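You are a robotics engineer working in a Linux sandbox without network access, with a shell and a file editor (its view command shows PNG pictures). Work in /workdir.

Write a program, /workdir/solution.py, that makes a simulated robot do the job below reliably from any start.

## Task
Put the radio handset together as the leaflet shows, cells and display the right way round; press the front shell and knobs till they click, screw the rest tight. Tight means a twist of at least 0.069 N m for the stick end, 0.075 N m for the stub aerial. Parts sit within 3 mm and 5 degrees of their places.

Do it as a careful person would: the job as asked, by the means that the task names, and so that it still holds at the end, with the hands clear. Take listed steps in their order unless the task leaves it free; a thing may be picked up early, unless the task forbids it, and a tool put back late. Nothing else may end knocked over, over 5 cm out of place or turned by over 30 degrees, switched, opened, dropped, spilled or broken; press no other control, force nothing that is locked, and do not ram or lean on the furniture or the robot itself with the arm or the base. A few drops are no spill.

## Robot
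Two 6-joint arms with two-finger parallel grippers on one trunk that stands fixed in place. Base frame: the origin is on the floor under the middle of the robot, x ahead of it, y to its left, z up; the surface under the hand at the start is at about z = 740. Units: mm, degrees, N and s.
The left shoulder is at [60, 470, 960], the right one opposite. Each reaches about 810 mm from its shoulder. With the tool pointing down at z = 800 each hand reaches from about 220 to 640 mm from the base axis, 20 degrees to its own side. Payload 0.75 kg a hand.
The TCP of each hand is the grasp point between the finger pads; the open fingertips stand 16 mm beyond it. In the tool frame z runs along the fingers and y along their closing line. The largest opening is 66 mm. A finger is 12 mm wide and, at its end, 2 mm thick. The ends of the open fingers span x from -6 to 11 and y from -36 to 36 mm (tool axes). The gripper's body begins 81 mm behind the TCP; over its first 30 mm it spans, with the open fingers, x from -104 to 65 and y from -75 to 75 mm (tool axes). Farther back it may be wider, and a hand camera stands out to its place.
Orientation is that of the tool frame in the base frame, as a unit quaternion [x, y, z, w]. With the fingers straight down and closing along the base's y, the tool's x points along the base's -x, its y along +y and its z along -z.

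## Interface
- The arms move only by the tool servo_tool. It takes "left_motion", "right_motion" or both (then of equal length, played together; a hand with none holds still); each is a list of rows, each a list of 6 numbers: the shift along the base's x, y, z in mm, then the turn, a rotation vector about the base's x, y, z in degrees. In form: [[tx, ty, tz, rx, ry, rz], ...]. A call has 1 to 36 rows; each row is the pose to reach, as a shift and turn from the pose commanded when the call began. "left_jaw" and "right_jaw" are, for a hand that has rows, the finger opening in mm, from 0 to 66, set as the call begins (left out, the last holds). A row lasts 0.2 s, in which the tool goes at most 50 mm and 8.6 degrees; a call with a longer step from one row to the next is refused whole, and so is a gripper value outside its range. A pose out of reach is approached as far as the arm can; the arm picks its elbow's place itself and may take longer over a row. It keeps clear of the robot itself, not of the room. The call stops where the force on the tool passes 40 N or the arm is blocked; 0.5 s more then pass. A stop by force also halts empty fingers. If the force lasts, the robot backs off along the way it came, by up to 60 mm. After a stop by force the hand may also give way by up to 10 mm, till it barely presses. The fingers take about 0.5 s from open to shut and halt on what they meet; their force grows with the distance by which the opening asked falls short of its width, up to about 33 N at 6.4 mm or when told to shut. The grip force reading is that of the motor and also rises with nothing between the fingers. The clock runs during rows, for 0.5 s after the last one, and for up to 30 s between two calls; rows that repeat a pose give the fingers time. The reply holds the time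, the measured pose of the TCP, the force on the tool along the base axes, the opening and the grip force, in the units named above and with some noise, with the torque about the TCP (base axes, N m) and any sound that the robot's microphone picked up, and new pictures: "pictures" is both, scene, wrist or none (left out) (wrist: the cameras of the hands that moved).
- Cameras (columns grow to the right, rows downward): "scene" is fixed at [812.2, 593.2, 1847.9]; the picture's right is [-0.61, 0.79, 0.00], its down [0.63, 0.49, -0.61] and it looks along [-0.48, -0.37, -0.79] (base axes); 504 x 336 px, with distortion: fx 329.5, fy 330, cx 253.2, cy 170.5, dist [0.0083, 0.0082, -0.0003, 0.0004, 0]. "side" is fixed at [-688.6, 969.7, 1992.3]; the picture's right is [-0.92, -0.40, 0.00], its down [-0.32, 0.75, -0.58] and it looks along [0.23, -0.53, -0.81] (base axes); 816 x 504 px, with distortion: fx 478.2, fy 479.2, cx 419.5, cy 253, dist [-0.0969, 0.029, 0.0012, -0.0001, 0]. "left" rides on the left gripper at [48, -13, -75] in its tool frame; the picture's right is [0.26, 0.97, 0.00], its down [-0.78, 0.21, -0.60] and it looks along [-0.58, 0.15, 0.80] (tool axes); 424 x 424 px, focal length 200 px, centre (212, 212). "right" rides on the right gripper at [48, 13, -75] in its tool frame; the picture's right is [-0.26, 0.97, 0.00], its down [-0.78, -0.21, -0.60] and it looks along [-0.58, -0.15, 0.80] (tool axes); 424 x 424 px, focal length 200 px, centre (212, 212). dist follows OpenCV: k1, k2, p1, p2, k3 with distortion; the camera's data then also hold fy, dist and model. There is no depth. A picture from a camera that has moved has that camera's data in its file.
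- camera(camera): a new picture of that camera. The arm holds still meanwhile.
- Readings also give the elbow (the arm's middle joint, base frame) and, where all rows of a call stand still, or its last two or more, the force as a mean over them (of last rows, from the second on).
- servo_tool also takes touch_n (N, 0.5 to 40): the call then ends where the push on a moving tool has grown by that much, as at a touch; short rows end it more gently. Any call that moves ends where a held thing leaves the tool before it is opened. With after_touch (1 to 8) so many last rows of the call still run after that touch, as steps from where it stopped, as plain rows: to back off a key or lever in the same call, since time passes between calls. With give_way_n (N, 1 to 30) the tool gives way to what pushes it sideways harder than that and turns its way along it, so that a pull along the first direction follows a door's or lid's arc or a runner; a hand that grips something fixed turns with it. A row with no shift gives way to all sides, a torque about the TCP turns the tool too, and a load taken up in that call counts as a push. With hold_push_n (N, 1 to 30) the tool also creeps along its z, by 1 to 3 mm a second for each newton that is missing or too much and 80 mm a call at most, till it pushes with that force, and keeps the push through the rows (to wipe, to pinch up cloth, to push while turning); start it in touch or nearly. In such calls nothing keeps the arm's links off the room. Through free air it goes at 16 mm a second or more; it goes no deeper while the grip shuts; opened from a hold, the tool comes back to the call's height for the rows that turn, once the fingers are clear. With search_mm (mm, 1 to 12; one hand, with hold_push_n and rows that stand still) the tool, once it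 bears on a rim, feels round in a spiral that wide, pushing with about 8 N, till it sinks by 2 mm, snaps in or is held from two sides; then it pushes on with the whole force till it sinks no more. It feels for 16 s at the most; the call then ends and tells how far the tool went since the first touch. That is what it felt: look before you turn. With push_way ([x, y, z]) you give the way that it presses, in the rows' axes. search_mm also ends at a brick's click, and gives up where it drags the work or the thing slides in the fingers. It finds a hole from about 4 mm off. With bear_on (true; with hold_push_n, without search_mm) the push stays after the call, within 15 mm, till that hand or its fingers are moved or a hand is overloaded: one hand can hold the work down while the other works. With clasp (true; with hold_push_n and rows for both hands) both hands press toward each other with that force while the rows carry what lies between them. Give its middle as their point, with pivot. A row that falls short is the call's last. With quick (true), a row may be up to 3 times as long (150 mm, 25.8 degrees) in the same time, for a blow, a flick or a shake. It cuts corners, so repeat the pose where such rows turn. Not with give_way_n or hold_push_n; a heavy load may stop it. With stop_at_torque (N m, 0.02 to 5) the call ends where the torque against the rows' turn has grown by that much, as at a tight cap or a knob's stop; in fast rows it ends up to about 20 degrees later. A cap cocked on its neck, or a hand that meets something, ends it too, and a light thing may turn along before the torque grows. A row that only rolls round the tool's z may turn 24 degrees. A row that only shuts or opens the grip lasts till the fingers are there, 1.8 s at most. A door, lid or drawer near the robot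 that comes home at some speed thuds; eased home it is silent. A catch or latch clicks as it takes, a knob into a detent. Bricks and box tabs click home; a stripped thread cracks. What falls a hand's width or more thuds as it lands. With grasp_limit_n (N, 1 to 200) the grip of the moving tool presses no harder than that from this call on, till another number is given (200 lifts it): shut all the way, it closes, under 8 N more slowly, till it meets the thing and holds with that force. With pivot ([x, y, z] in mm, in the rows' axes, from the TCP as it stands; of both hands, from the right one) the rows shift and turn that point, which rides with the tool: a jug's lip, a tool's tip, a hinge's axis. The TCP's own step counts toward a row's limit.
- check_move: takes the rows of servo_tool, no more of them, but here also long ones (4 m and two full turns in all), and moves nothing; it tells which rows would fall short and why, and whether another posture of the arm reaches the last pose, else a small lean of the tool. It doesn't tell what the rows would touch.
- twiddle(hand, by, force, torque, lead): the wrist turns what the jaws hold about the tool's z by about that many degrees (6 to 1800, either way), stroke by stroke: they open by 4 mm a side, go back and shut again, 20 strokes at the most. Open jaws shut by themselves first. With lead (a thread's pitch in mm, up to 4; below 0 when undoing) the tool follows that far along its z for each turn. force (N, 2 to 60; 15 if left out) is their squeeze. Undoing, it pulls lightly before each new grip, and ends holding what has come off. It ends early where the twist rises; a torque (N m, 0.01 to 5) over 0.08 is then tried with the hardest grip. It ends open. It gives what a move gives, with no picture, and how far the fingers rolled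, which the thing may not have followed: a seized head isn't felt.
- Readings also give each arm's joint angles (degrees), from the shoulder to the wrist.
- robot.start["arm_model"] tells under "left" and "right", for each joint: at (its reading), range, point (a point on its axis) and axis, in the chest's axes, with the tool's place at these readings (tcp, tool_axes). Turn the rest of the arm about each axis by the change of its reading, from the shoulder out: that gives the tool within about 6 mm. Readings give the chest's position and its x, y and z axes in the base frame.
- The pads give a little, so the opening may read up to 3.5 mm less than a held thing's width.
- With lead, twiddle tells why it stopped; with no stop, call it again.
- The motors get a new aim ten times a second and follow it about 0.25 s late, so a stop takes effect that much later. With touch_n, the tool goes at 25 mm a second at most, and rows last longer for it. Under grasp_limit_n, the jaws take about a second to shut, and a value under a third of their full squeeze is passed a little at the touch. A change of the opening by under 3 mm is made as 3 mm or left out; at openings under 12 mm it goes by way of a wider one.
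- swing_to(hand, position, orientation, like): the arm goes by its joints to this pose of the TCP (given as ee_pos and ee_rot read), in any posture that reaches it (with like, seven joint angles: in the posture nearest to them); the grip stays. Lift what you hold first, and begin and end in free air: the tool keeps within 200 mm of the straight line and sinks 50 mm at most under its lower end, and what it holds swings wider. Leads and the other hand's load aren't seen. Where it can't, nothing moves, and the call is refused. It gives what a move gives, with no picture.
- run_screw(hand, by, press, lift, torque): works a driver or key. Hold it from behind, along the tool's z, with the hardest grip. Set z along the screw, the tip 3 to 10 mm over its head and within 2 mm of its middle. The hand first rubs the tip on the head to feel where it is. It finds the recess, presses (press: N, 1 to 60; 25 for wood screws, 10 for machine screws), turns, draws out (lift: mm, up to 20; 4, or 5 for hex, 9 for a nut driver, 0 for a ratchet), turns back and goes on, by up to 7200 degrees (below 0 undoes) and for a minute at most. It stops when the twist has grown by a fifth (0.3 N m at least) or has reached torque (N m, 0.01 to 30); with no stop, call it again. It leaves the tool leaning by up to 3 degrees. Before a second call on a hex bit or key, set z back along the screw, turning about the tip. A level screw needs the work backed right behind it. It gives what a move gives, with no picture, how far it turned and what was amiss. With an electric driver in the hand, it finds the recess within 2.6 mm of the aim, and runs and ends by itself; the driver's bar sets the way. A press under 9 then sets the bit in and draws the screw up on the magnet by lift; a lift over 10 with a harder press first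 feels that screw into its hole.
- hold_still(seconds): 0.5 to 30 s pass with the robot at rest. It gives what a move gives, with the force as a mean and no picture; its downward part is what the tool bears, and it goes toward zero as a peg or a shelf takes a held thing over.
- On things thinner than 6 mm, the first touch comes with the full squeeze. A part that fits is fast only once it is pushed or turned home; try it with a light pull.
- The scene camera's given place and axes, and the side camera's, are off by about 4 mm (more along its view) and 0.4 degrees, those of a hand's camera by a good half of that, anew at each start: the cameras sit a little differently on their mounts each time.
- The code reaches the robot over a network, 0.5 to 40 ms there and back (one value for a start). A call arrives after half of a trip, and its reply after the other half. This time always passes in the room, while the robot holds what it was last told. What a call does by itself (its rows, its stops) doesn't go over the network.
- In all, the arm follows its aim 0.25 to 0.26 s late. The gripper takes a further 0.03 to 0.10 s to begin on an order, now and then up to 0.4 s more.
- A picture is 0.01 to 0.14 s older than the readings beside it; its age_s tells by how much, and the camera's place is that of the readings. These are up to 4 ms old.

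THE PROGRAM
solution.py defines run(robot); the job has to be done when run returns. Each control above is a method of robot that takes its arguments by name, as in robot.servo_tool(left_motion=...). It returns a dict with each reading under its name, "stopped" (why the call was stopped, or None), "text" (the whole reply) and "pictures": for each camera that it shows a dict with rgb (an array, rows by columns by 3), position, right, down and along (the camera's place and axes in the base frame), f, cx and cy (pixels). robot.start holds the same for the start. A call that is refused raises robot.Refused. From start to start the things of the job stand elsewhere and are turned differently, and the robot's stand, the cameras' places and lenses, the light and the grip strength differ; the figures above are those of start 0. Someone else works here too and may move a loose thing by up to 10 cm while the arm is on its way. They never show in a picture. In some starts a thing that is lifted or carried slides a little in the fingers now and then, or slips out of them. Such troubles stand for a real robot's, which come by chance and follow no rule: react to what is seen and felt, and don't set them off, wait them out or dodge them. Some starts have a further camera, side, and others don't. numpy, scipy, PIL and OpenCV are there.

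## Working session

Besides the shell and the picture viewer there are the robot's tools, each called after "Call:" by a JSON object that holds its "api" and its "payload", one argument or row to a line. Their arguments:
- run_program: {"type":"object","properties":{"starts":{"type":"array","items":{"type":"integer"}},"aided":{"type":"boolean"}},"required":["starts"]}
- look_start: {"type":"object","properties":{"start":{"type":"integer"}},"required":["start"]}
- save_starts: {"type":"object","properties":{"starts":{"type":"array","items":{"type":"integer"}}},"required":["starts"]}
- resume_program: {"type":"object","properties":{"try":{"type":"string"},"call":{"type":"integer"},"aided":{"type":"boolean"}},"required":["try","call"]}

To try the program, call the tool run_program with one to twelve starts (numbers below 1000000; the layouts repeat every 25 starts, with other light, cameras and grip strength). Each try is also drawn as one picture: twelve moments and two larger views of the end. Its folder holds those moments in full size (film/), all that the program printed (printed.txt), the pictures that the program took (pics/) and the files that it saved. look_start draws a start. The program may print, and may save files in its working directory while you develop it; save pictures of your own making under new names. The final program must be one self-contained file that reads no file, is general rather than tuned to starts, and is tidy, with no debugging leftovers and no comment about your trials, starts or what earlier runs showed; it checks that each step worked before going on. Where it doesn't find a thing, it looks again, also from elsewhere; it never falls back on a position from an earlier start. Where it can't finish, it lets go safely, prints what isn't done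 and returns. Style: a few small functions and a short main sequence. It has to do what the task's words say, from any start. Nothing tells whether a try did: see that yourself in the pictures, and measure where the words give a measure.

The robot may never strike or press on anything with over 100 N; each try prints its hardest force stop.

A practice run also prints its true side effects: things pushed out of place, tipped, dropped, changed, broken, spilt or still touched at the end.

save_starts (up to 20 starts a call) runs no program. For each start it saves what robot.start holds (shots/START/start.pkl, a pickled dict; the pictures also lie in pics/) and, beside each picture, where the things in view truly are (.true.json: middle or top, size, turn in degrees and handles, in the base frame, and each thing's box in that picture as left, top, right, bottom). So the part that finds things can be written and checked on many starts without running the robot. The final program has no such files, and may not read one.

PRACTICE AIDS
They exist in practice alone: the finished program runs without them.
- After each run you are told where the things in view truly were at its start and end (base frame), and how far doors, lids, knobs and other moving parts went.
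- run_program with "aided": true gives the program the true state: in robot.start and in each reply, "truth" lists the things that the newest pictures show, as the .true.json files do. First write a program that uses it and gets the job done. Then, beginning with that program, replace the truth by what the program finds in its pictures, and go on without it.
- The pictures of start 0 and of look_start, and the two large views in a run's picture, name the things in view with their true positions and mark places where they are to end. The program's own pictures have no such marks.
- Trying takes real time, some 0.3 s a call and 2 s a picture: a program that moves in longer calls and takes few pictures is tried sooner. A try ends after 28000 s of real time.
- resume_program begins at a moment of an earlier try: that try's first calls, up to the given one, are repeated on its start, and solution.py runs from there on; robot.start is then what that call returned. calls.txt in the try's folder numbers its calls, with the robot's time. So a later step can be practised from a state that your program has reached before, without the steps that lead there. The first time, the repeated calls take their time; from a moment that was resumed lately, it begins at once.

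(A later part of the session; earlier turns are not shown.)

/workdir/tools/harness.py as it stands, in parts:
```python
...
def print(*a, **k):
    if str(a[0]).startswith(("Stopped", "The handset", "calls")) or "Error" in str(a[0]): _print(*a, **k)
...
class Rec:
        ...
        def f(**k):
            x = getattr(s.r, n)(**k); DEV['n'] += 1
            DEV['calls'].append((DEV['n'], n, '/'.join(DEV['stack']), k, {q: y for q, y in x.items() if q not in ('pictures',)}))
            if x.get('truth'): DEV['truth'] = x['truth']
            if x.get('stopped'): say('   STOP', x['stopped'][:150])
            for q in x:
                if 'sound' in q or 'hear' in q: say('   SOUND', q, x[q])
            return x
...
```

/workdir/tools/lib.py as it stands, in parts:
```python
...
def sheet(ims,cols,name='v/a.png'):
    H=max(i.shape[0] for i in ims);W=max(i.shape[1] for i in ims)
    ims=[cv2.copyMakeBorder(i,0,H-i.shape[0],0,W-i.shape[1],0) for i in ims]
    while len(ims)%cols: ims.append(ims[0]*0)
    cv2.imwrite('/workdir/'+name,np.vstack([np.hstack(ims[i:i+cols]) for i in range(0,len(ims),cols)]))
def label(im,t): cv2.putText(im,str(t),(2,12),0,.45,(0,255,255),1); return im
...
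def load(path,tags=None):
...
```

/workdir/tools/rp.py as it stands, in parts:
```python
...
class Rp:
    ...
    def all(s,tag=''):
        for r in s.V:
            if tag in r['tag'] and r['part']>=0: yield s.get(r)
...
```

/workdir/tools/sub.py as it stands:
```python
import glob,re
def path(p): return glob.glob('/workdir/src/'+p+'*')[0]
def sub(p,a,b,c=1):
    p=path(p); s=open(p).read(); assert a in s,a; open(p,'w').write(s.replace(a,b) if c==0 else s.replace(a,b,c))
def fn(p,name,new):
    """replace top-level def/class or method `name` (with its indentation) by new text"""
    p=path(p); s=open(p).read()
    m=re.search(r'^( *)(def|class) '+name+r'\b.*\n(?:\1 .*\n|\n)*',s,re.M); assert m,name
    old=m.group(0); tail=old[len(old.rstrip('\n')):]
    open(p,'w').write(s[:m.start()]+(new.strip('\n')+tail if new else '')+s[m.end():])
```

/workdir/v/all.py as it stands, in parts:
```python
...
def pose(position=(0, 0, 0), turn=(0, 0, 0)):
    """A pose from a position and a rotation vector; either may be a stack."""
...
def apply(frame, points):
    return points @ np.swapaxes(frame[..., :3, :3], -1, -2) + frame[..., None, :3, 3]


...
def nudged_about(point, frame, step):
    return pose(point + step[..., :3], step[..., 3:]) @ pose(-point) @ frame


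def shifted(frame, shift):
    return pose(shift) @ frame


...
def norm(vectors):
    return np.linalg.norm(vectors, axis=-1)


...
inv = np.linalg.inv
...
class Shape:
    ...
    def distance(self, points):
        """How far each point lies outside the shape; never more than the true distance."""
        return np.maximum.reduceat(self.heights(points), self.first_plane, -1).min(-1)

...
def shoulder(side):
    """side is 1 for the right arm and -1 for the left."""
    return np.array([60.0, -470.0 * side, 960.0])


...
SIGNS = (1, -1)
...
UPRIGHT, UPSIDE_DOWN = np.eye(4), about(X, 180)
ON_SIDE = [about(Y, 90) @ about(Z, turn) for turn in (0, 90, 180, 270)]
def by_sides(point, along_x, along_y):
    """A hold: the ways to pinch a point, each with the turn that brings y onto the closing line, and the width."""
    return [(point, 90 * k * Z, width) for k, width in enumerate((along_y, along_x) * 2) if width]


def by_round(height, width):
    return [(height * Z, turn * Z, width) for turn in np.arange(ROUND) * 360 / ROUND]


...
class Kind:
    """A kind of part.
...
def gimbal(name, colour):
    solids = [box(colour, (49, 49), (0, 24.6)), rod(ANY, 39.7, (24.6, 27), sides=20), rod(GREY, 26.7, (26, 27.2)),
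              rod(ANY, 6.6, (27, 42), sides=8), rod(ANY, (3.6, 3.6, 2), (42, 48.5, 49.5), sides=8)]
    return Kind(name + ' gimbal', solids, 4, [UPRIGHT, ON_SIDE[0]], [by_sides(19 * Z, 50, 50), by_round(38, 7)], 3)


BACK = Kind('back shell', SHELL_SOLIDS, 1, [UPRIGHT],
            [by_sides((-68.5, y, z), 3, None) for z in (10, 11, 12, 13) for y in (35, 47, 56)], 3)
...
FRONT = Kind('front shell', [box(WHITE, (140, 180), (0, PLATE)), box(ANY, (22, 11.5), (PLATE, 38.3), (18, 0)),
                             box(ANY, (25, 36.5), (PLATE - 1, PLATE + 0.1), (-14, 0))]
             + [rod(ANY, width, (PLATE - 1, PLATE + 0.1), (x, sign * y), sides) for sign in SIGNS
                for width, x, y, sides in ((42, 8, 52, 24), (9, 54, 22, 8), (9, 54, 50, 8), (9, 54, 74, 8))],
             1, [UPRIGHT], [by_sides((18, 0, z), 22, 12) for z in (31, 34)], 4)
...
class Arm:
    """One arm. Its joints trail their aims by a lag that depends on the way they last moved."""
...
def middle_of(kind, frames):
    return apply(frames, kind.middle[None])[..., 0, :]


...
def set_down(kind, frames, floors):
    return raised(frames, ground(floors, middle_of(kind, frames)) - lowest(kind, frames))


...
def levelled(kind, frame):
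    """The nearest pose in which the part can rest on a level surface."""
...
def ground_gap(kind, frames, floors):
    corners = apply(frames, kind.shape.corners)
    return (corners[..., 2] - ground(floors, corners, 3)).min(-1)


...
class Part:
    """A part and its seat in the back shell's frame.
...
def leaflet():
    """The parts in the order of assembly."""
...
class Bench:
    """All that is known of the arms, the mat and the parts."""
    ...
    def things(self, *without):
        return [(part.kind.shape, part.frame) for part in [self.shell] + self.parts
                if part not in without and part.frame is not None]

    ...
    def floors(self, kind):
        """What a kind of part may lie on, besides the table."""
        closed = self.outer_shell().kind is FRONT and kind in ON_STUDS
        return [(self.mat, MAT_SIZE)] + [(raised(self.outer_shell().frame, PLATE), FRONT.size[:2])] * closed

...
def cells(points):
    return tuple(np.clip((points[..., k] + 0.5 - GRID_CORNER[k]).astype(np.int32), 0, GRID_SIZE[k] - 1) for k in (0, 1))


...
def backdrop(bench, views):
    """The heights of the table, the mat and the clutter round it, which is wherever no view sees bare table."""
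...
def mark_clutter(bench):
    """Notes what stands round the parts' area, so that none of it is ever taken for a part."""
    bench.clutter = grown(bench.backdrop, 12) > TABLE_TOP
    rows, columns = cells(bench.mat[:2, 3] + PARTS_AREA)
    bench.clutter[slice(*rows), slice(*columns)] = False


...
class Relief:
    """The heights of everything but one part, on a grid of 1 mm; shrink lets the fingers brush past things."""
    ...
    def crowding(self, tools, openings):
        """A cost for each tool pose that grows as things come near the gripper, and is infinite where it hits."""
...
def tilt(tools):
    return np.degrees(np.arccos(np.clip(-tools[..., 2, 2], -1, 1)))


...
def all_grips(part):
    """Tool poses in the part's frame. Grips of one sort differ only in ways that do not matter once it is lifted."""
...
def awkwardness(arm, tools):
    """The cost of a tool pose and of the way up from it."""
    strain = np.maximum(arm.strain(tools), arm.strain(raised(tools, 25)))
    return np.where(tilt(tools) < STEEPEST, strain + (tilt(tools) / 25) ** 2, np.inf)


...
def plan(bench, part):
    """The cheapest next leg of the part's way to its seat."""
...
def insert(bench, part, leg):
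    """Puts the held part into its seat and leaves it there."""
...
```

Call:
{"api": "run_program", "payload": {
  "starts": [514,523,520,515],
  "aided": true
}}

```text
start 514: the program ran to its end; ended at 1874 s after 959 calls; force stops 0; side effects: none; picture: runs/041_start514/film.png
truly, at the start (base frame, mm): handset cell middle [428.0, 335.0, 749.0], turned 47.0 degrees; handset cell middle [365.0, 153.0, 763.0], turned 90.0 degrees; radio module middle [351.0, -104.0, 763.0], turned 153.0 degrees; display unit middle [299.0, -381.0, 753.0], turned -178.0 degrees; toggle switch middle [324.0, -235.0, 778.0], turned -81.0 degrees; toggle switch middle [324.0, -304.0, 778.0], turned 168.0 degrees; toggle switch middle [368.0, -212.0, 778.0], turned -41.0 degrees; toggle switch middle [409.0, -355.0, 764.0], turned 108.0 degrees; potentiometer middle [316.0, 4.0, 774.0], turned 25.0 degrees; stick gimbal middle [597.0, -182.0, 779.0], turned 18.0 degrees; potentiometer middle [289.0, -133.0, 760.0], turned -57.0 degrees; stick gimbal middle [645.0, -289.0, 772.0], turned -43.0 degrees; trim knob middle [356.0, -168.0, 761.0], turned -36.0 degrees; stick end middle [273.0, -198.0, 747.0], turned 119.0 degrees; trim knob middle [360.0, -306.0, 761.0], turned -90.0 degrees; stick end middle [288.0, -90.0, 747.0], turned -162.0 degrees
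truly, at the end (base frame, mm): handset cell middle [364.0, 535.0, 753.0], turned 178.0 degrees; handset cell middle [459.0, 532.0, 753.0], turned 179.0 degrees; radio module middle [410.0, 466.0, 753.0], turned 178.0 degrees; display unit middle [411.0, 502.0, 757.0], turned 178.0 degrees; toggle switch middle [483.0, 432.0, 768.0], turned 178.0 degrees; toggle switch middle [459.0, 433.0, 768.0], turned 179.0 degrees; toggle switch middle [359.0, 436.0, 768.0], turned 88.0 degrees; toggle switch middle [335.0, 436.0, 768.0], turned 88.0 degrees; potentiometer middle [387.0, 435.0, 764.0], turned -91.0 degrees; stick gimbal middle [462.0, 479.0, 769.0], turned -1.0 degrees; potentiometer middle [431.0, 433.0, 764.0], turned -2.0 degrees; stick gimbal middle [358.0, 482.0, 769.0], turned 88.0 degrees; trim knob middle [431.0, 433.0, 783.0], turned 82.0 degrees; stick end middle [462.0, 479.0, 795.0], turned -104.0 degrees; trim knob middle [387.0, 435.0, 783.0], turned 90.0 degrees; stick end middle [358.0, 482.0, 795.0], turned -59.0 degrees
The handset is put together.
calls 959 real 1729s cpu 175s

start 523: the program ran to its end; ended at 1981 s after 1017 calls; force stops 1, the hardest at 40 N; side effects: none; picture: runs/041_start523/film.png
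truly, at the start (base frame, mm): handset cell middle [386.0, 339.0, 749.0], turned -5.0 degrees; handset cell middle [303.0, 200.0, 761.0], turned 178.0 degrees; radio module middle [455.0, -301.0, 763.0], turned -89.0 degrees; display unit middle [495.0, -175.0, 767.0], turned 90.0 degrees; toggle switch middle [341.0, -381.0, 764.0], turned 29.0 degrees; toggle switch middle [389.0, -260.0, 778.0], turned -177.0 degrees; toggle switch middle [438.0, -140.0, 778.0], turned -125.0 degrees; toggle switch middle [525.0, -400.0, 764.0], turned -80.0 degrees; potentiometer middle [400.0, -377.0, 760.0], turned 105.0 degrees; stick gimbal middle [579.0, -304.0, 779.0], turned -74.0 degrees; potentiometer middle [404.0, -142.0, 774.0], turned 94.0 degrees; stick gimbal middle [634.0, -144.0, 772.0], turned 84.0 degrees; trim knob middle [360.0, -259.0, 761.0], turned -90.0 degrees; stick end middle [400.0, 200.0, 761.0], turned 36.0 degrees; trim knob middle [360.0, -306.0, 761.0], turned -90.0 degrees; stick end middle [513.0, -274.0, 761.0], turned -53.0 degrees
truly, at the end (base frame, mm): handset cell middle [386.0, 527.0, 753.0], turned 176.0 degrees; handset cell middle [480.0, 520.0, 753.0], turned 176.0 degrees; radio module middle [428.0, 456.0, 753.0], turned 176.0 degrees; display unit middle [431.0, 492.0, 757.0], turned 176.0 degrees; toggle switch middle [500.0, 419.0, 768.0], turned -94.0 degrees; toggle switch middle [476.0, 421.0, 768.0], turned 86.0 degrees; toggle switch middle [376.0, 428.0, 768.0], turned 86.0 degrees; toggle switch middle [352.0, 430.0, 768.0], turned -94.0 degrees; potentiometer middle [404.0, 426.0, 764.0], turned -4.0 degrees; stick gimbal middle [481.0, 467.0, 769.0], turned -94.0 degrees; potentiometer middle [448.0, 423.0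, 764.0], turned 176.0 degrees; stick gimbal middle [377.0, 474.0, 769.0], turned 176.0 degrees; trim knob middle [404.0, 426.0, 783.0], turned 112.0 degrees; stick end middle [481.0, 467.0, 795.0], turned 106.0 degrees; trim knob middle [448.0, 423.0, 783.0], turned -145.0 degrees; stick end middle [377.0, 474.0, 795.0], turned -62.0 degrees
The handset is put together.
calls 1017 real 1730s cpu 95s

start 520: the program ran to its end; ended at 1754 s after 925 calls; force stops 1, the hardest at 40 N; side effects: none; picture: runs/041_start520/film.png
truly, at the start (base frame, mm): handset cell middle [444.0, 372.0, 749.0], turned 170.0 degrees; handset cell middle [392.0, 237.0, 763.0], turned 65.0 degrees; radio module middle [650.0, -317.0, 749.0], turned -118.0 degrees; display unit middle [411.0, 68.0, 767.0], turned 89.0 degrees; toggle switch middle [339.0, -261.0, 764.0], turned 5.0 degrees; toggle switch middle [334.0, -60.0, 764.0], turned 134.0 degrees; toggle switch middle [325.0, -168.0, 764.0], turned -169.0 degrees; toggle switch middle [577.0, -339.0, 764.0], turned 75.0 degrees; potentiometer middle [376.0, -231.0, 774.0], turned 162.0 degrees; stick gimbal middle [643.0, -254.0, 779.0], turned -179.0 degrees; potentiometer middle [441.0, -140.0, 774.0], turned 116.0 degrees; stick gimbal middle [682.0, 66.0, 772.0], turned 6.0 degrees; trim knob middle [402.0, -156.0, 761.0], turned -141.0 degrees; stick end middle [408.0, -38.0, 761.0], turned -95.0 degrees; trim knob middle [404.0, -277.0, 761.0], turned 150.0 degrees; stick end middle [406.0, -118.0, 761.0], turned -125.0 degrees
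truly, at the end (base frame, mm): handset cell middle [494.0, 466.0, 753.0], turned 84.0 degrees; handset cell middle [504.0, 559.0, 753.0], turned 83.0 degrees; radio module middle [432.0, 520.0, 753.0], turned -96.0 degrees; display unit middle [468.0, 516.0, 757.0], turned 84.0 degrees; toggle switch middle [392.0, 450.0, 768.0], turned 173.0 degrees; toggle switch middle [395.0, 474.0, 768.0], turned -7.0 degrees; toggle switch middle [406.0, 574.0, 768.0], turned 173.0 degrees; toggle switch middle [409.0, 597.0, 768.0], turned -7.0 degrees; potentiometer middle [403.0, 546.0, 764.0], turned -96.0 degrees; stick gimbal middle [440.0, 467.0, 769.0], turned -6.0 degrees; potentiometer middle [398.0, 502.0, 764.0], turned 84.0 degrees; stick gimbal middle [452.0, 570.0, 769.0], turned -97.0 degrees; trim knob middle [403.0, 546.0, 783.0], turned 134.0 degrees; stick end middle [440.0, 467.0, 795.0], turned 10.0 degrees; trim knob middle [398.0, 502.0, 783.0], turned -178.0 degrees; handset front shell middle [454.0, 518.0, 771.0], turned 83.0 degrees
The handset is put together.
calls 925 real 1563s cpu 82s

start 515: the program ran to its end; ended at 1737 s after 904 calls; force stops 0; side effects: none; picture: runs/041_start515/film.png
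truly, at the start (base frame, mm): handset cell middle [467.0, 281.0, 749.0], turned -18.0 degrees; handset cell middle [376.0, 103.0, 763.0], turned 103.0 degrees; radio module middle [468.0, -406.0, 758.0], turned 127.0 degrees; display unit middle [395.0, 15.0, 767.0], turned -63.0 degrees; toggle switch middle [571.0, -185.0, 778.0], turned -113.0 degrees; toggle switch middle [325.0, -231.0, 764.0], turned -34.0 degrees; toggle switch middle [608.0, -428.0, 764.0], turned 106.0 degrees; toggle switch middle [399.0, -422.0, 764.0], turned -84.0 degrees; potentiometer middle [387.0, -50.0, 774.0], turned -22.0 degrees; stick gimbal middle [681.0, -337.0, 773.0], turned 174.0 degrees; potentiometer middle [334.0, -187.0, 747.0], turned -4.0 degrees; stick gimbal middle [606.0, -267.0, 779.0], turned -2.0 degrees; trim knob middle [420.0, -304.0, 761.0], turned -122.0 degrees; stick end middle [499.0, -241.0, 761.0], turned 43.0 degrees; trim knob middle [410.0, -356.0, 761.0], turned -90.0 degrees; stick end middle [477.0, -329.0, 761.0], turned -63.0 degrees
truly, at the end (base frame, mm): handset cell middle [522.0, 388.0, 753.0], turned 14.0 degrees; radio module middle [460.0, 442.0, 753.0], turned 14.0 degrees; display unit middle [468.0, 407.0, 757.0], turned 14.0 degrees; toggle switch middle [380.0, 456.0, 768.0], turned 14.0 degrees; toggle switch middle [404.0, 462.0, 768.0], turned -166.0 degrees; toggle switch middle [501.0, 485.0, 768.0], turned -166.0 degrees; toggle switch middle [524.0, 491.0, 768.0], turned -166.0 degrees; potentiometer middle [431.0, 468.0, 764.0], turned -77.0 degrees; stick gimbal middle [413.0, 417.0, 769.0], turned 104.0 degrees; potentiometer middle [473.0, 479.0, 764.0], turned -77.0 degrees; stick gimbal middle [513.0, 441.0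, 769.0], turned -166.0 degrees; trim knob middle [473.0, 479.0, 783.0], turned -17.0 degrees; stick end middle [513.0, 441.0, 795.0], turned 108.0 degrees; trim knob middle [431.0, 468.0, 783.0], turned 54.0 degrees; stick end middle [413.0, 417.0, 796.0], turned -171.0 degrees; handset front shell middle [465.0, 421.0, 771.0], turned 14.0 degrees
The handset is put together.
calls 904 real 1554s cpu 79s
```

```bash
cd /workdir; for r in 523 520; do echo == $r; grep -E "press |SOUND|STOP|MISHAP" runs/041_start$r/log.txt | grep -v "torque\|it sank" | sed 's/  */ /g' | cut -c1-140 | head -24; done; echo; for d in runs/03[5-7]_* runs/041_*; do echo -n "${d#runs/} "; grep -B1 -A1 "SOUND.*snap" $d/log.txt | grep " press " | awk '{n=substr($1,2)+0; f=$NF; gsub("]","",f); printf "%s:%s ", $3, f}'; echo; done
```

```text
== 523
[142] STOP stopped in row 5 (left hand): the held thing left the tool; the commanded pose is now the measured one
[142] MISHAP move_on/lift stopped in row 5 (left hand): the held thing left the tool; the commanded pose is now the measured one
[483] STOP stopped in row 7 (right hand): the held thing left the tool; the commanded pose is now the measured one
[483] MISHAP move_on/put_down/travel stopped in row 7 (right hand): the held thing left the tool; the commanded pose is now the measured one
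[583] press 5 [-0. 0.9 0.4] [433.5 462.3 806.9] [2.3, -0.2, 13.7]
[584] press 10 [-0.3 0.6 0.4] [433.2 462. 806.7] [2.6, -0.3, 18.3]
[585] press 15 [-0.4 0.6 0.2] [433.1 462. 806.5] [2.7, -0.4, 21.5]
[586] press 20 [-0.5 0.6 0.2] [433. 462. 806.2] [2.3, -1.4, 22.2]
[587] SOUND heard snap
[587] press 25 [-0.8 0.7 0.1] [432.7 462.1 805.8] [5.8, -1.5, 27.6]
[647] press 5 [-0.1 0.3 0. ] [450.4 423.1 806.6] [1.7, 0.0, 12.0]
[648] press 10 [-0.7 0.8 0.3] [449.8 423.6 806.4] [1.1, 0.7, 15.4]
[649] press 15 [-1. 1.3 0.3] [449.5 424.1 806.2] [1.2, -0.1, 17.6]
[650] SOUND heard snap
[650] press 20 [-1.5 1.6 -0.5] [449. 424.5 805.2] [1.5, -1.6, 24.3]
[701] press 5 [ 0.2 -0.1 -0.1] [408.8 422.3 806.5] [3.5, -0.3, 14.9]
[702] press 10 [-0.6 0.3 0.5] [408. 422.7 806.4] [1.4, -0.9, 16.9]
[703] press 15 [-0.8 0.8 0.3] [407.9 423.2 806.2] [1.8, -1.1, 19.8]
[704] press 20 [-1.1 0.9 0.2] [407.6 423.3 805.9] [1.7, -1.1, 19.7]
[705] STOP stopped in row 4 (left hand): the force on the tool passed its limit at 40 N (the readings are from after the stop); the commande
[705] SOUND heard snap
[705] press 25 [-2.3 0.9 -0.1] [406.3 423.3 805.3] [1.0, 0.1, 3.3]
[767] press 6 [-0.5 0.3 -0.8] [486.2 472.3 810.6] [2.1, -0.2, 12.0]
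[773] press 6 [-0.4 0.4 -0.7] [485.1 474.6 810.1] [0.8, 0.7, 11.9]
== 520
[508] press 5 [ 0.3 -0.1 0.3] [442.5 522.4 807.9] [2.5, -0.1, 11.5]
[509] press 10 [ 0.3 -0.1 0.4] [442.5 522.5 807.8] [5.7, 0.1, 13.6]
[510] press 15 [0.3 0. 0.3] [442.5 522.6 807.6] [3.5, -1.9, 16.0]
[511] press 20 [-0.3 -0.1 -0.3] [442. 522.5 806.8] [5.9, -0.7, 17.6]
[512] SOUND heard snap
[512] press 25 [-0.3 -0.1 0.1] [441.9 522.5 806.5] [6.4, -1.7, 24.2]
[564] press 5 [-1. 0.2 0.4] [402.7 494.8 807.5] [-1.1, 0.0, 8.8]
[565] press 10 [-1.1 0.4 0.2] [402.6 494.9 807.3] [0.8, 0.0, 14.5]
[566] press 15 [-1.4 0.8 0.1] [402.4 495.4 806.9] [1.1, 0.9, 18.4]
[567] press 20 [-1.9 1.4 0.3] [401.9 496. 806.7] [0.4, -0.9, 22.4]
[568] press 25 [-2.5 1.5 0.1] [401.2 496.1 806.3] [-0.2, -0.5, 24.2]
[569] press 30 [-2.5 1.8 0.3] [401.2 496.3 806.1] [1.9, -0.8, 31.9]
[570] press 35 [-2.6 1.8 0.2] [401.2 496.4 805.8] [3.2, -2.2, 36.6]
[571] STOP stopped in row 4 (left hand): the force on the tool passed its limit at 40 N (the readings are from after the stop); the commande
[571] SOUND heard snap
[571] press 42 [-3.2 1.7 0.3] [400.6 496.3 805.6] [1.7, -1.1, 14.6]
[624] press 5 [-0.4 -1. 0.2] [401.8 545.2 807.2] [-0.1, -0.5, 11.3]
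[625] press 10 [-0.7 -0.3 0.4] [401.6 545.9 807.1] [0.7, -0.2, 14.3]
[626] SOUND heard snap
[626] press 15 [-1.8 -0.4 -0.5] [400.4 545.7 806. ] [1.6, -0.1, 17.9]
[688] press 6 [-0.1 0.1 -0.3] [448. 468.3 811.1] [2.8, 0.2, 9.8]
[694] press 6 [-0.1 0.2 -0.5] [447.8 469.5 811.1] [2.1, -0.3, 10.8]
[700] press 6 [ 0. 0.3 -0.5] [447.6 469. 810.7] [1.1, -1.2, 8.2]
[706] press 6 [-0.4 0. -0.6] [446.9 469.4 810.5] [3.5, -0.1, 12.0]

035_start402 15:19.9 20:25.0 10:13.0 15:17.8 25:24.1 30:25.2 
035_start412 
035_start414 15:19.1 20:17.0 15:17.7 20:19.4 20:22.7 25:24.6 
035_start415 
035_start416 
035_start417 15:21.3 20:24.7 25:26.6 30:25.9 10:13.9 15:11.8 
035_start418 20:23.5 25:27.1 20:23.2 25:25.6 20:22.4 25:23.6 
035_start419 
035_start421 25:23.7 30:25.5 25:24.1 30:25.0 5:2.5 
035_start422 10:15.4 15:18.2 15:18.2 20:23.0 15:18.5 20:20.0 
035_start423 15:18.1 20:24.7 5:12.0 10:11.1 20:20.0 25:23.6 
035_start424 15:19.5 20:23.2 20:25.6 25:25.2 20:23.1 25:24.2 
036_start425 25:21.3 30:26.7 20:20.8 25:22.0 
036_start426 20:24.5 25:24.4 15:21.2 20:22.7 15:19.5 20:23.2 
036_start428 20:20.4 25:20.4 25:26.5 30:26.8 15:18.9 20:18.1 
036_start429 20:20.5 25:21.8 15:18.5 20:21.4 10:13.3 15:18.0 
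036_start430 15:21.6 20:19.8 20:22.5 25:22.8 10:16.1 15:17.1 
036_start431 15:16.6 20:24.4 10:15.9 15:17.5 20:20.5 25:24.2 
036_start434 10:17.4 15:18.2 10:14.2 15:16.1 20:24.1 25:22.7 
036_start435 15:19.8 20:20.1 20:23.4 25:22.7 10:15.3 15:16.4 
036_start437 15:20.1 20:21.1 15:17.1 20:18.2 10:12.5 15:13.5 
036_start440 25:23.1 30:28.9 25:24.4 30:23.6 10:15.5 15:15.7 
036_start441 15:19.2 20:19.9 10:15.2 15:15.9 10:15.2 15:19.5 
036_start444 20:23.6 25:30.2 5:10.1 10:14.5 15:22.2 20:23.9 
037_start452 15:20.6 20:22.0 15:18.0 20:19.4 10:14.1 15:17.2 
037_start457 20:24.3 25:26.4 20:23.0 25:26.2 20:23.3 25:23.2 
037_start458 
037_start461 20:19.6 25:23.6 10:13.8 15:15.0 20:22.3 25:25.3 
037_start463 20:18.6 25:27.8 25:29.0 30:31.2 25:26.6 30:27.1 
037_start464 25:27.7 30:24.8 10:12.1 15:15.5 5:11.5 10:10.0 
037_start467 20:19.8 25:25.4 5:9.0 10:17.3 10:16.0 15:18.5 
037_start468 15:17.5 20:18.8 20:21.7 25:24.1 10:14.1 15:17.7 
037_start470 15:15.3 20:18.6 10:14.4 15:15.0 15:15.1 20:21.9 
037_start471 10:15.6 15:12.8 25:22.7 30:26.6 15:14.1 20:17.2 
037_start472 20:19.0 25:23.7 10:12.6 15:16.3 30:25.1 35:33.3 
037_start474 20:21.3 25:23.7 20:25.2 25:27.2 5:12.3 10:19.4 
041_start514 20:21.4 25:24.8 15:19.0 20:24.6 10:16.6 15:17.2 
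041_start515 15:15.8 20:18.6 10:13.7 15:18.2 15:18.7 20:19.4 
041_start520 20:17.6 25:24.2 42:14.6 10:14.3 15:17.9 
041_start523 20:22.2 25:27.6 15:17.6 20:24.3 25:3.3 
```

```bash
cd /workdir; cp -r src v/src041; cat tools/dry.py | head -50
```

```text
from det import *
def bench_of(n):
    f='/workdir/runs/'+n+'/found.pkl'
    arms,V,T,mat=calibrated(n); V=[v for v in V if v.tag=='survey']
    if not os.path.exists(f): pickle.dump([(k.name,fr) for k,fr,q,t in detect(n)[4]],open(f,'wb'))
    F=pickle.load(open(f,'rb')); b=Bench.__new__(Bench); b.arms=b.right,b.left=arms; b.shell,b.parts=Part(BACK,UPRIGHT,0),leaflet(); b.mat=mat; b.shell.frame=mat
    for p in b.parts:
        i=[k for k,_ in F].index(p.kind.name); p.frame=F.pop(i)[1]
    b.backdrop=backdrop(b,V); return b
def relief_im(b):
    h=Relief(b).heights; return cv2.applyColorMap(np.uint8(np.clip((h-735)*2.5,0,255)),cv2.COLORMAP_TURBO)[::-1,::-1]
if __name__=='__main__':
  ims=[]
  for n in ALL+['012_start23']:
    if n[-3:] in sys.argv:
        b=bench_of(n); s=n[-3:]+str(b.mat[:2,3]); t0=time.time(); N=0
        for p in [b.shell]+b.parts:
            d=''
            for k in range(5):
                try: L=plan(b,p)
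                except Mishap: d+=' NOWAY'; p.frame=b.shell.frame@p.seat; break
                N+=1; d+=f" {L.arm.name[0]}{tilt(p.frame@L.grip):.0f}/{tilt(L.target@L.grip):.0f}({L.cost:.0f})"
                p.frame=L.target if L.final else set_down(p.kind,levelled(p.kind,L.target),b.mat)
                if L.final: break
            if p is b.shell: d+=f' {(p.frame[:2,3]-b.mat[:2,3])} {azimuth(p.frame[:3,0]):.0f}'; ims.append(label(cv2.resize(relief_im(b),None,fx=.4,fy=.4,interpolation=3),n))
            if k>1 or 'NOWAY' in d or L.cost>11 or p is b.shell or 'gimb' in p.kind.name or 'v' in sys.argv: s+=f' |{p.kind.name[:6]}'+d
        print(s,'legs',N,'%.0fs'%(time.time()-t0),flush=True)
  pickle.dump(ims,open('/tmp/ims'+sys.argv[1],'wb'))
```

```bash
cd /workdir; cat > tools/mix.py <<'E'
"""planning-only stress test on recombined layouts: mix.py first count [v]"""
import sys; sys.path.insert(0,'/workdir/tools')
from rp import *
SRC={}
for d in sorted(glob.glob('/workdir/runs/0[34]*/ck')):
    if d.split('/')[-2][:3]<'034': continue
    n=min(int(f.split('/')[-1][:-4]) for f in glob.glob(d+'/*.pkl'))
    if n<70:
        st=pickle.load(open(f'{d}/{n}.pkl','rb'))
        if all(p['frame'] is not None for p in st['parts']): SRC[int(d.split('start')[1][:-3])%25]=(d,st)
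SRC=list(SRC.values())
def make(seed):
    rng=np.random.default_rng(seed); d,st=SRC[seed%len(SRC)]
    b=Bench.__new__(Bench); b.arms=b.right,b.left=[Arm.__new__(Arm) for _ in 'ab']; b.shell,b.parts=Part(BACK,UPRIGHT,0),leaflet()
    for a,x in zip(b.arms,st['arms']): vars(a).update(x)
    b.mat=st['mat']; b.shell.frame=b.mat; b.doubted=[]; b.backdrop=np.load(d+'/backdrop.npz')['arr_0']; mark_clutter(b)
    for i in sorted(range(18),key=lambda i:-b.parts[i].kind.shape.radius):
        p=b.parts[i]
        for _ in range(200):
            o=SRC[rng.integers(len(SRC))][1]; f=shifted(o['parts'][i+1]['frame'],b.mat[:3,3]-o['mat'][:3,3])
            m=middle_of(p.kind,f)
            if abs(ground_gap(p.kind,f,b.floors(p.kind)))<2 and (abs(f[2,2])>.99 or abs(f[2,2])<.05):
                g=nudged_about(m,f,np.r_[rng.normal(0,12,2),0,0,0,rng.uniform(-180,180)*(p.kind is not FRONT)])
                c=apply(g,p.kind.shape.corners)
                if abs(ground_gap(p.kind,g,b.floors(p.kind)))<2 and np.ptp(b.backdrop[cells(c)])==0 and c[:,0].min()>b.mat[0,3]-195: f=g
            P=apply(f,np.vstack([p.kind.shape.corners,p.kind.shape.patches[0]]))
            if b.backdrop[cells(P)].max()<765 and all(s.distance(apply(inv(q),P)).min()>3 for s,q in b.things()): break
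        p.frame=f
    return b
def sim(seed):
    b=make(seed); log=[]; bad=[]; t0=time.time()
    def work(parts,until):
        while p:=next((p for p in parts if not until(p)),None):
            p.steps+=1
            if p.steps>9: bad.append(f'{p.kind.name} STUCK {(p.frame[:3,3]).round()} '+' '.join(s for q,s in log if q is p)); p.frame=b.shell.frame@p.seat; p.seated=True; continue
            try: L=plan(b,p)
            except Mishap: log.append((p,'NOWAY')); p.mishaps+=1; p.steps+=3; continue
            log.append((p,f"{L.arm.name[0]}{tilt(p.frame@L.grip):.0f}/{tilt(L.target@L.grip):.0f}({L.cost:.0f})"))
            p.frame=L.target if L.final else set_down(p.kind,levelled(p.kind,L.target),b.floors(p.kind)); p.seated=L.final
    done=lambda p:p.seated
    work([b.shell],done); work(b.parts,at_hand); work(b.parts,done)
    long=[f'{p.kind.name} '+' '.join(s for q,s in log if q is p) for p in [b.shell]+b.parts if 3<p.steps<=9 or any(q is p and s!='NOWAY' and int(s.split('(')[1][:-1])>38 for q,s in log)]
    return f'{seed} mat {b.mat[:2,3].round()} legs {len(log)} {time.time()-t0:.0f}s '+' | '.join(bad+long)
if __name__=='__main__':
    import multiprocessing as mp
    print(len(SRC)); a,n=map(int,sys.argv[1:3])
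    with mp.Pool(2) as P:
        for s in P.imap(sim,range(a,a+n)): print(s,flush=True)
E
timeout 560 python tools/mix.py 0 50 > v/mix0.txt 2>&1; cut -c1-260 v/mix0.txt
```

```text
25
0 mat [558.  29.] legs 34 13s blue gimbal STUCK [725.  17. 750.] NOWAY NOWAY NOWAY
1 mat [459.  78.] legs 32 13s 
2 mat [509.  31.] legs 34 13s 
3 mat [509.  28.] legs 33 14s blue gimbal STUCK [676.  15. 750.] NOWAY NOWAY NOWAY
4 mat [ 512. -121.] legs 35 14s 
5 mat [458. -20.] legs 32 14s 
6 mat [ 454. -121.] legs 34 14s 
7 mat [563. -69.] legs 36 13s blue gimbal STUCK [723.  52. 752.] NOWAY NOWAY NOWAY
8 mat [514. -70.] legs 32 12s 
9 mat [508. -70.] legs 34 13s 
10 mat [ 563. -120.] legs 36 14s blue gimbal STUCK [723.   1. 752.] NOWAY NOWAY NOWAY
11 mat [506.  33.] legs 31 13s 
12 mat [461.  29.] legs 31 12s 
13 mat [466. -20.] legs 32 14s 
14 mat [514. -72.] legs 36 14s 
15 mat [ 516. -120.] legs 34 13s 
16 mat [459.  81.] legs 32 13s 
17 mat [513.  34.] legs 32 13s 
18 mat [458. -20.] legs 32 14s 
19 mat [464. -18.] legs 37 15s 
20 mat [457. -18.] legs 32 14s 
21 mat [565.  80.] legs 34 12s blue gimbal STUCK [708.  54. 755.] NOWAY NOWAY NOWAY
22 mat [507.  79.] legs 32 13s 
23 mat [461. -20.] legs 34 16s 
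24 mat [511.  27.] legs 32 13s blue gimbal r43/60(41) l15/15(7)
25 mat [558.  29.] legs 35 14s blue gimbal STUCK [716.  52. 752.] NOWAY NOWAY NOWAY
26 mat [459.  78.] legs 30 13s 
27 mat [509.  31.] legs 33 13s blue gimbal l60/60(41) l5/5(4)
28 mat [509.  28.] legs 35 14s 
29 mat [ 512. -121.] legs 33 14s 
30 mat [458. -20.] legs 35 15s 
31 mat [ 454. -121.] legs 35 15s 
32 mat [563. -69.] legs 35 12s 
33 mat [514. -70.] legs 33 14s 
34 mat [508. -70.] legs 33 14s 
35 mat [ 563. -120.] legs 33 13s 
36 mat [506.  33.] legs 34 15s 
37 mat [461.  29.] legs 32 15s 
38 mat [466. -20.] legs 34 16s 
39 mat [514. -72.] legs 35 15s 
40 mat [ 516. -120.] legs 34 13s 
41 mat [459.  81.] legs 31 13s 
42 mat [513.  34.] legs 31 12s 
43 mat [458. -20.] legs 32 12s 
44 mat [464. -18.] legs 32 12s 
45 mat [457. -18.] legs 33 15s 
46 mat [565.  80.] legs 35 13s blue gimbal STUCK [711. -17. 755.] NOWAY NOWAY NOWAY
47 mat [507.  79.] legs 32 13s 
48 mat [461. -20.] legs 33 14s 
49 mat [511.  27.] legs 34 14s 
```

```bash
cd /workdir; cat > tools/far.py <<'E'
from mix import *
rows=[]
for d,st in SRC:
    for p,q in zip(leaflet(),st['parts'][1:]):
        m=middle_of(p.kind,q['frame']); rows.append((min(norm((m-shoulder(s))[:2]) for s in SIGNS),p.kind.name,m.round(),st['mat'][:2,3].round(),round(np.degrees(np.arccos(q['frame'][2,2].clip(-1,1))))))
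rows.sort(key=lambda r:-r[0])
for r in rows[:14]: print('%.0f'%r[0],*r[1:])
print([ (round(r[0]),r[1]) for r in rows if 'gimbal' not in r[1]][:8])
def trial(a):
    seed,D=a; rng=np.random.default_rng(seed); b=make(seed%25); p=b.parts[11]
    for _ in range(500):
        o=SRC[rng.integers(25)][1]; f=shifted(o['parts'][11+rng.integers(2)]['frame'],b.mat[:3,3]-o['mat'][:3,3]); m=middle_of(p.kind,f)
        s=rng.choice(SIGNS); r=D**2-(m[0]-60)**2
        if r<0 or m[0]<b.mat[0,3]+100: continue
        y=shoulder(s)[1]+s*np.sqrt(r)
        if y*s>0 or abs(y-b.mat[1,3])>290 or abs(m[1]-b.mat[1,3])>290: continue
        f=shifted(f,(0,y-m[1],0)); break
    else: return None
    for q in b.parts:
        if q is not p and norm(q.frame[:3,3]-f[:3,3])<(160 if q.kind is FRONT else 75): q.frame=None
    p.frame=f; b.shell.frame=pose((b.mat[0,3]-60,b.mat[1,3]+480,740))
    try: L=plan(b,p); return f'{L.cost:.0f}'
    except Mishap: return f'NO(t{np.degrees(np.arccos(f[2,2].clip(-1,1))):.0f})'
import multiprocessing as mp
with mp.Pool(2) as P:
    for D in map(int,sys.argv[1:]): print(D,*[r for r in P.map(trial,[(s,D) for s in range(50)]) if r],flush=True)
E
cd tools; timeout 550 python far.py 730 745 755 765
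```

```text
744 red gimbal [675.  52. 762.] [509.  31.] 23
739 blue gimbal [675. -60. 764.] [514. -70.] 26
735 blue gimbal [675.  68. 762.] [506.  33.] 22
733 blue gimbal [ 723. -159.  764.] [558.  29.] 18
725 blue gimbal [659. -62. 767.] [513.  34.] 0
721 blue gimbal [668. -82. 766.] [509.  31.] 21
718 blue gimbal [630. -33. 762.] [458. -20.] 21
717 blue gimbal [609.   9. 767.] [464. -18.] 0
715 red gimbal [ 725. -209.  766.] [565.  80.] 21
712 blue gimbal [670. 103. 764.] [507.  79.] 18
711 blue gimbal [622.  34. 761.] [ 454. -121.] 21
710 blue gimbal [ 676. -117.  767.] [565.  80.] 0
706 blue gimbal [ 672. -118.  764.] [ 512. -121.] 21
706 red gimbal [601.  16. 767.] [461.  29.] 0
[(683, 'yellow toggle'), (666, 'green toggle'), (660, 'front shell'), (652, 'yellow toggle'), (645, 'front shell'), (642, 'white toggle'), (637, 'white toggle'), (634, 'stick end')]
730 29 31 28 29 33 32 30 33 32 27 36 27 31 31 30 32 30 37 30 36 33 36 35 33 30 29 31 33 36 27 31 30 33 37 35 41 32 34 35 29 27 32 33 32 33 30 45 32 33 37
745 31 29 29 29 38 36 30 37 34 29 38 37 29 34 33 38 33 43 29 39 32 39 40 34 33 32 32 35 41 29 32 29 37 42 41 40 37 31 33 37 29 30 38 29 31 32 46 36 34 43
755 34 NO(t23) NO(t23) NO(t21) NO(t18) 37 NO(t22) 40 NO(t23) 35 37 NO(t18) NO(t21) NO(t0) NO(t0) NO(t21) 37 34 NO(t18) NO(t22) 31 NO(t21) NO(t21) NO(t21) NO(t23) NO(t18) 35 NO(t13) 31 NO(t21) 32 NO(t23) 39 NO(t21)
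765 NO(t0) NO(t23) NO(t23) NO(t21) NO(t18) NO(t22) NO(t22) NO(t0) NO(t23) NO(t18) NO(t18) NO(t21) NO(t0) NO(t21) NO(t18) NO(t0) NO(t18) NO(t22) NO(t24) NO(t21) NO(t21) NO(t21) NO(t23) NO(t18) NO(t13) NO(t0) NO(t21) NO(t23) NO(t21) NO(t21)
```

```bash
cd /workdir; python - <<'E'
import sys; sys.path.insert(0,'/workdir/tools')
from sub import *
sub('b',"""    return Kind(name + ' gimbal', solids, 4, [UPRIGHT, ON_SIDE[0]], [by_sides(19 * Z, 50, 50), by_round(38, 7)], 3)""",
"""    near_edges = [way for sign in SIGNS
                  for way in by_sides((14 * sign, 0, 17), None, 50) + by_sides((0, 14 * sign, 17), 50, None)]
    holds = [by_sides(19 * Z, 50, 50), by_round(38, 7), near_edges]
    return Kind(name + ' gimbal', solids, 4, [UPRIGHT, ON_SIDE[0]], holds, 3)""")
E
cd tools; sed -i "s/return f'{L.cost:.0f}'/return f'{L.cost:.0f}'+'e'*int(norm(apply(L.grip,np.array([[3.3,0,12.]]))[0,:2])>8)/" far.py; timeout 550 python far.py 690 730 755 765 775 | tail -5
```

```text
690 23 27 25e 28e 27 32e 26 29e 29 23 32 23e 25 26e 26 26 25e 31e 26 32 28 44 30 30e 26e 23e 27 27e 31e 24 27 37e 32e 32 30e 36 27e 29 30e 27e 23e 27 28 29 28e 26 25e 26 25e 32
730 29 31 28 29 33 32 30 33 31e 27 36 26e 31 30e 30 32 28e 37 30e 36 33 34e 35 33 30 29 30e 33 36 27 31 30e 33 37 35e 41 31e 34 33e 29e 26e 32 33 32 33 30 45 32 33 37
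755 34 42e NO(t23) NO(t21) NO(t18) 35e NO(t22) 40 NO(t23) 35 37 NO(t18) NO(t21) NO(t0) NO(t0) NO(t21) 37 34 38e NO(t22) 31 NO(t21) 43e 44e NO(t23) 38e 35 NO(t13) 31 NO(t21) 32 49e 39 NO(t21)
765 NO(t0) NO(t23) NO(t23) NO(t21) NO(t18) NO(t22) NO(t22) NO(t0) NO(t23) NO(t18) NO(t18) NO(t21) NO(t0) NO(t21) NO(t18) NO(t0) NO(t18) NO(t22) NO(t24) NO(t21) NO(t21) NO(t21) NO(t23) NO(t18) NO(t13) NO(t0) NO(t21) NO(t23) NO(t21) NO(t21)
775 NO(t19) NO(t22) NO(t0) NO(t21) NO(t18) NO(t21) NO(t0) NO(t0) NO(t13) NO(t18) NO(t18) NO(t21) NO(t0) NO(t21) NO(t18) NO(t0) NO(t0) NO(t19) NO(t24) NO(t21) NO(t21) NO(t0) NO(t23) NO(t13) NO(t13) NO(t26) NO(t21) NO(t23) NO(t21) NO(t21)
```

```bash
cd /workdir; cp v/src041/b_models.py src/b_models.py; diff -r src v/src041 && echo same; sed -i "s/if b.backdrop\[cells(P)\].max()<765 and/if min(norm((middle_of(p.kind,f)-shoulder(s))[:2]) for s in SIGNS)<746 and b.backdrop[cells(P)].max()<765 and/" tools/mix.py; (python tools/mix.py 100 250 > v/mix1.txt 2>&1; echo done >> v/mix1.txt)
```

```text
same
Still running in the background as job /tmp/bash_jobs.1000/0abe5c706fb9 (pid 12838).
```

```bash
cd /workdir; wc -l v/mix1.txt; grep -E "s [a-z]|Error|Trace" v/mix1.txt | grep -vE "legs [0-9]+ [0-9]+s $" | cut -c1-250
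```

```text
252 v/mix1.txt
100 mat [558.  29.] legs 32 11s blue gimbal l49/50(39) l0/0(3)
101 mat [459.  78.] legs 32 14s stick end l15/15(22) l35/36(14) l30/41(15) l0/0(0)
107 mat [563. -69.] legs 34 12s blue gimbal r40/40(39) l30/30(24) l0/0(3)
108 mat [514. -70.] legs 31 12s blue gimbal r53/55(42) l0/0(3)
115 mat [ 516. -120.] legs 36 15s red gimbal r4/5(40) l55/55(33) l0/0(3) | blue gimbal r43/65(46) l35/35(26) l0/0(3)
121 mat [565.  80.] legs 35 13s green toggle STUCK [ 713. -258.  757.] NOWAY NOWAY NOWAY
125 mat [558.  29.] legs 31 11s blue gimbal r47/65(41) l15/15(7)
129 mat [ 512. -121.] legs 35 14s blue gimbal r37/55(43) l30/30(25) l0/0(3)
132 mat [563. -69.] legs 35 10s red gimbal r35/35(39) l30/30(24) l0/0(3)
135 mat [ 563. -120.] legs 37 11s green toggle STUCK [ 711. -458.  757.] NOWAY NOWAY NOWAY | blue gimbal r40/40(44) l40/40(28) l0/0(3)
154 mat [ 512. -121.] legs 31 10s display r20/50(17) l5/5(21) l35/35(14) l0/0(0)
158 mat [514. -70.] legs 34 11s blue gimbal r50/50(46) l20/20(23) l0/0(3)
159 mat [508. -70.] legs 35 11s blue gimbal l52/50(39) l0/0(3)
160 mat [ 563. -120.] legs 37 11s blue gimbal r51/50(53) l40/40(28) l0/0(3)
165 mat [ 516. -120.] legs 35 12s blue gimbal r40/40(40) l35/35(26) l0/0(3)
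167 mat [513.  34.] legs 32 11s red gimbal l56/55(39) l0/0(3)
171 mat [565.  80.] legs 33 11s yellow toggle STUCK [ 759. -238.  740.] NOWAY NOWAY NOWAY
185 mat [ 563. -120.] legs 36 11s blue gimbal r40/40(44) r10/10(29) l15/15(7)
210 mat [ 563. -120.] legs 45 22s red gimbal STUCK [ 533. -160.  754.] r30/50(48) r0/0(43) r0/0(42) r0/0(43) r0/0(42) r0/0(43) r0/0(42) r0/0(43) r0/0(42) | red gimbal r30/50(48) r0/0(43) r0/0(42) r0/0(43) r0/0(42) r0/0(43) r0/0(42) r0/0(43) r0/0(42) 
212 mat [461.  29.] legs 36 18s stick end r15/15(26) l35/36(14) l35/36(15) l0/0(0)
221 mat [565.  80.] legs 31 13s blue gimbal r50/50(49) r40/40(32) l5/5(4)
235 mat [ 563. -120.] legs 35 14s red gimbal r38/55(46) l40/40(27) l0/0(3)
240 mat [ 516. -120.] legs 34 14s blue gimbal r52/50(49) l25/25(24) l0/0(3)
246 mat [565.  80.] legs 32 12s red gimbal r47/65(39) l5/5(5)
250 mat [558.  29.] legs 35 16s potentiometer STUCK [ 741. -294.  740.] NOWAY NOWAY NOWAY
259 mat [508. -70.] legs 34 14s blue gimbal r42/60(40) l15/15(14)
265 mat [ 516. -120.] legs 34 15s blue gimbal r52/50(40) l0/0(3)
271 mat [565.  80.] legs 34 13s display r30/30(47) l20/20(22) l0/0(0) | red gimbal r47/65(39) l5/5(5)
282 mat [563. -69.] legs 35 13s radio module r5/5(34) r5/5(34) l30/30(24) l0/0(0) | red gimbal r29/50(40) l30/30(24) l0/0(3)
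285 mat [ 563. -120.] legs 36 15s red toggle STUCK [ 705. -454.  747.] NOWAY NOWAY NOWAY | blue gimbal r51/50(45) l15/15(7)
290 mat [ 516. -120.] legs 37 15s red gimbal r28/45(40) l35/35(26) l0/0(3)
301 mat [459.  78.] legs 33 15s stick end l15/15(22) l35/36(14) l35/36(15) l0/0(0)
304 mat [ 512. -121.] legs 35 14s blue gimbal r47/65(48) l30/30(25) l0/0(3)
309 mat [508. -70.] legs 33 13s red gimbal r55/55(49) l15/15(11)
310 mat [ 563. -120.] legs 34 13s blue gimbal r51/50(53) l40/40(28) l0/0(3)
314 mat [514. -72.] legs 33 14s blue gimbal r42/60(40) l20/20(23) l0/0(3)
315 mat [ 516. -120.] legs 36 15s blue gimbal r44/60(45) l35/35(26) l0/0(3)
329 mat [ 512. -121.] legs 34 14s blue gimbal r43/65(45) l30/30(25) l0/0(3)
334 mat [508. -70.] legs 31 14s blue gimbal r54/50(47) l15/15(13)
```

```bash
cd /workdir; cat > tools/mx2.py <<'E'
from mix import *
ims=[]
for seed,name in ((121,'green toggle'),(135,'green toggle'),(171,'yellow toggle'),(250,'potentiometer'),(285,'red toggle'),(210,'red gimbal')):
    b=make(seed); p=max([p for p in b.parts if p.kind.name==name],key=lambda p:p.frame[0,3]); m=middle_of(p.kind,p.frame)
    b.shell.frame=plan(b,b.shell).target
    r=Relief(b,p); g=all_grips(p); T=p.frame@g.poses; aw=awkwardness(b.right,T)+g.costs; ok=aw<np.inf
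    print(seed,name,m.round(),'d %.0f'%norm((m-shoulder(1))[:2]),'axis',p.frame[:3,2].round(2),'reachable',ok.sum(),[int((Relief(b,p,s).crowding(T[ok],g.openings[ok])<np.inf).sum()) for s in (0,3,6)] if ok.any() else '')
    h=Relief(b).heights; im=cv2.applyColorMap(np.uint8(np.clip((h-735)*2.5,0,255)),cv2.COLORMAP_TURBO); c=cells(m); cv2.circle(im,(int(c[1]),int(c[0])),35,(255,255,255),1)
    ims.append(label(im[200:740,max(0,c[1]-200):max(0,c[1]-200)+400].copy(),seed))
    if seed==210: cv2.imwrite('/workdir/v/b.png',im[200:780,200:1400])
sheet(ims,3,'/workdir/v/a.png')
E
cd tools; python mx2.py
```

```text
121 green toggle [ 725. -259.  754.] d 698 axis [ 0.96 -0.07 -0.27] reachable 48 [0, 0, 0]
135 green toggle [ 723. -458.  754.] d 663 axis [ 0.96 -0.07 -0.27] reachable 20 [0, 0, 0]
171 yellow toggle [ 759. -239.  753.] d 736 axis [ 0. -0.  1.] reachable 4 [0, 0, 0]
250 potentiometer [ 740. -294.  750.] d 703 axis [-0.03  0.06  1.  ] reachable 48 [0, 0, 0]
285 red toggle [ 707. -467.  747.] d 647 axis [ 0.16 -0.99  0.  ] reachable 40 [0, 0, 0]
210 red gimbal [ 724. -365.  765.] d 672 axis [ 0.34 -0.02  0.94] reachable 300 [120, 138, 196]
```

View /workdir/v/a.png

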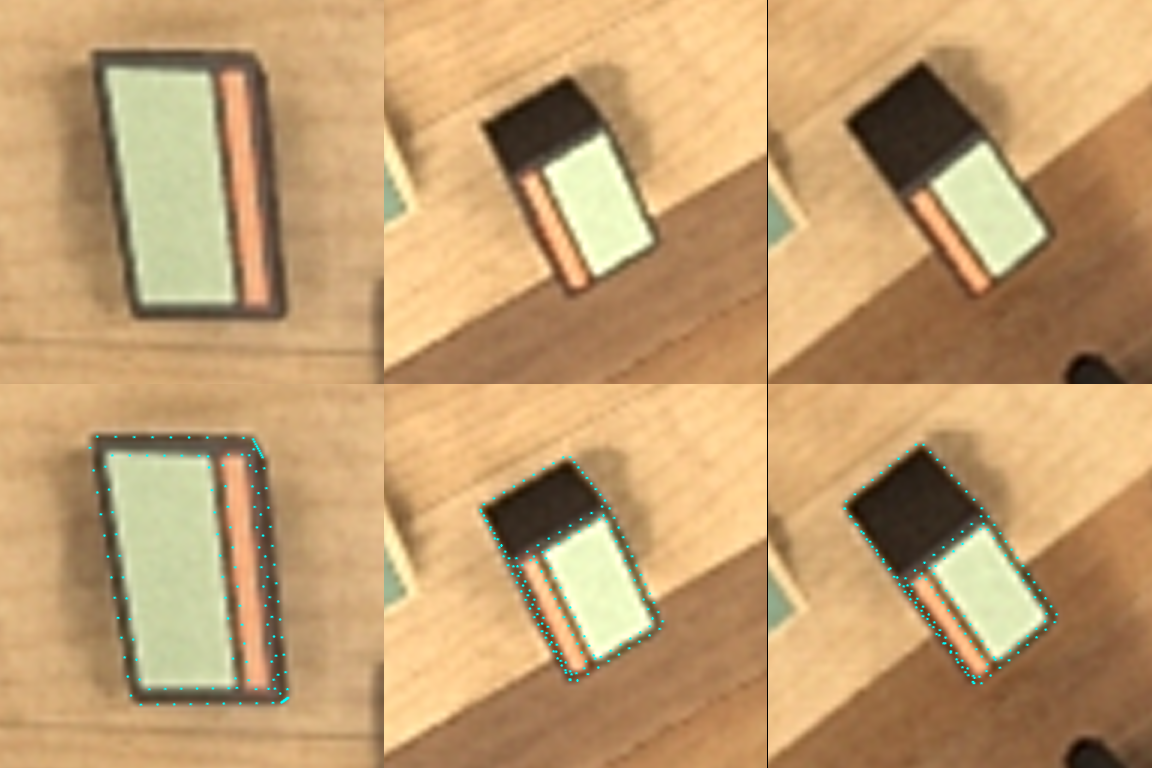

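```bash
cd /workdir; sed -n '/^def sheet/,$p' tools/lib.py | head -8; sed -i "s#sheet(ims,3,'/workdir/v/a.png')#sheet(ims,3)#" tools/mx2.py; python tools/mx2.py >/dev/null; ls -la v/a.png
```

```text
def sheet(ims,cols,name='v/a.png'):
    H=max(i.shape[0] for i in ims);W=max(i.shape[1] for i in ims)
    ims=[cv2.copyMakeBorder(i,0,H-i.shape[0],0,W-i.shape[1],0) for i in ims]
    while len(ims)%cols: ims.append(ims[0]*0)
    cv2.imwrite('/workdir/'+name,np.vstack([np.hstack(ims[i:i+cols]) for i in range(0,len(ims),cols)]))
def label(im,t): cv2.putText(im,str(t),(2,12),0,.45,(0,255,255),1); return im
class Stub:
    def __init__(s,start): s.start=start
-rw-r--r-- 1 agent agent 75105 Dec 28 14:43 v/a.png
```

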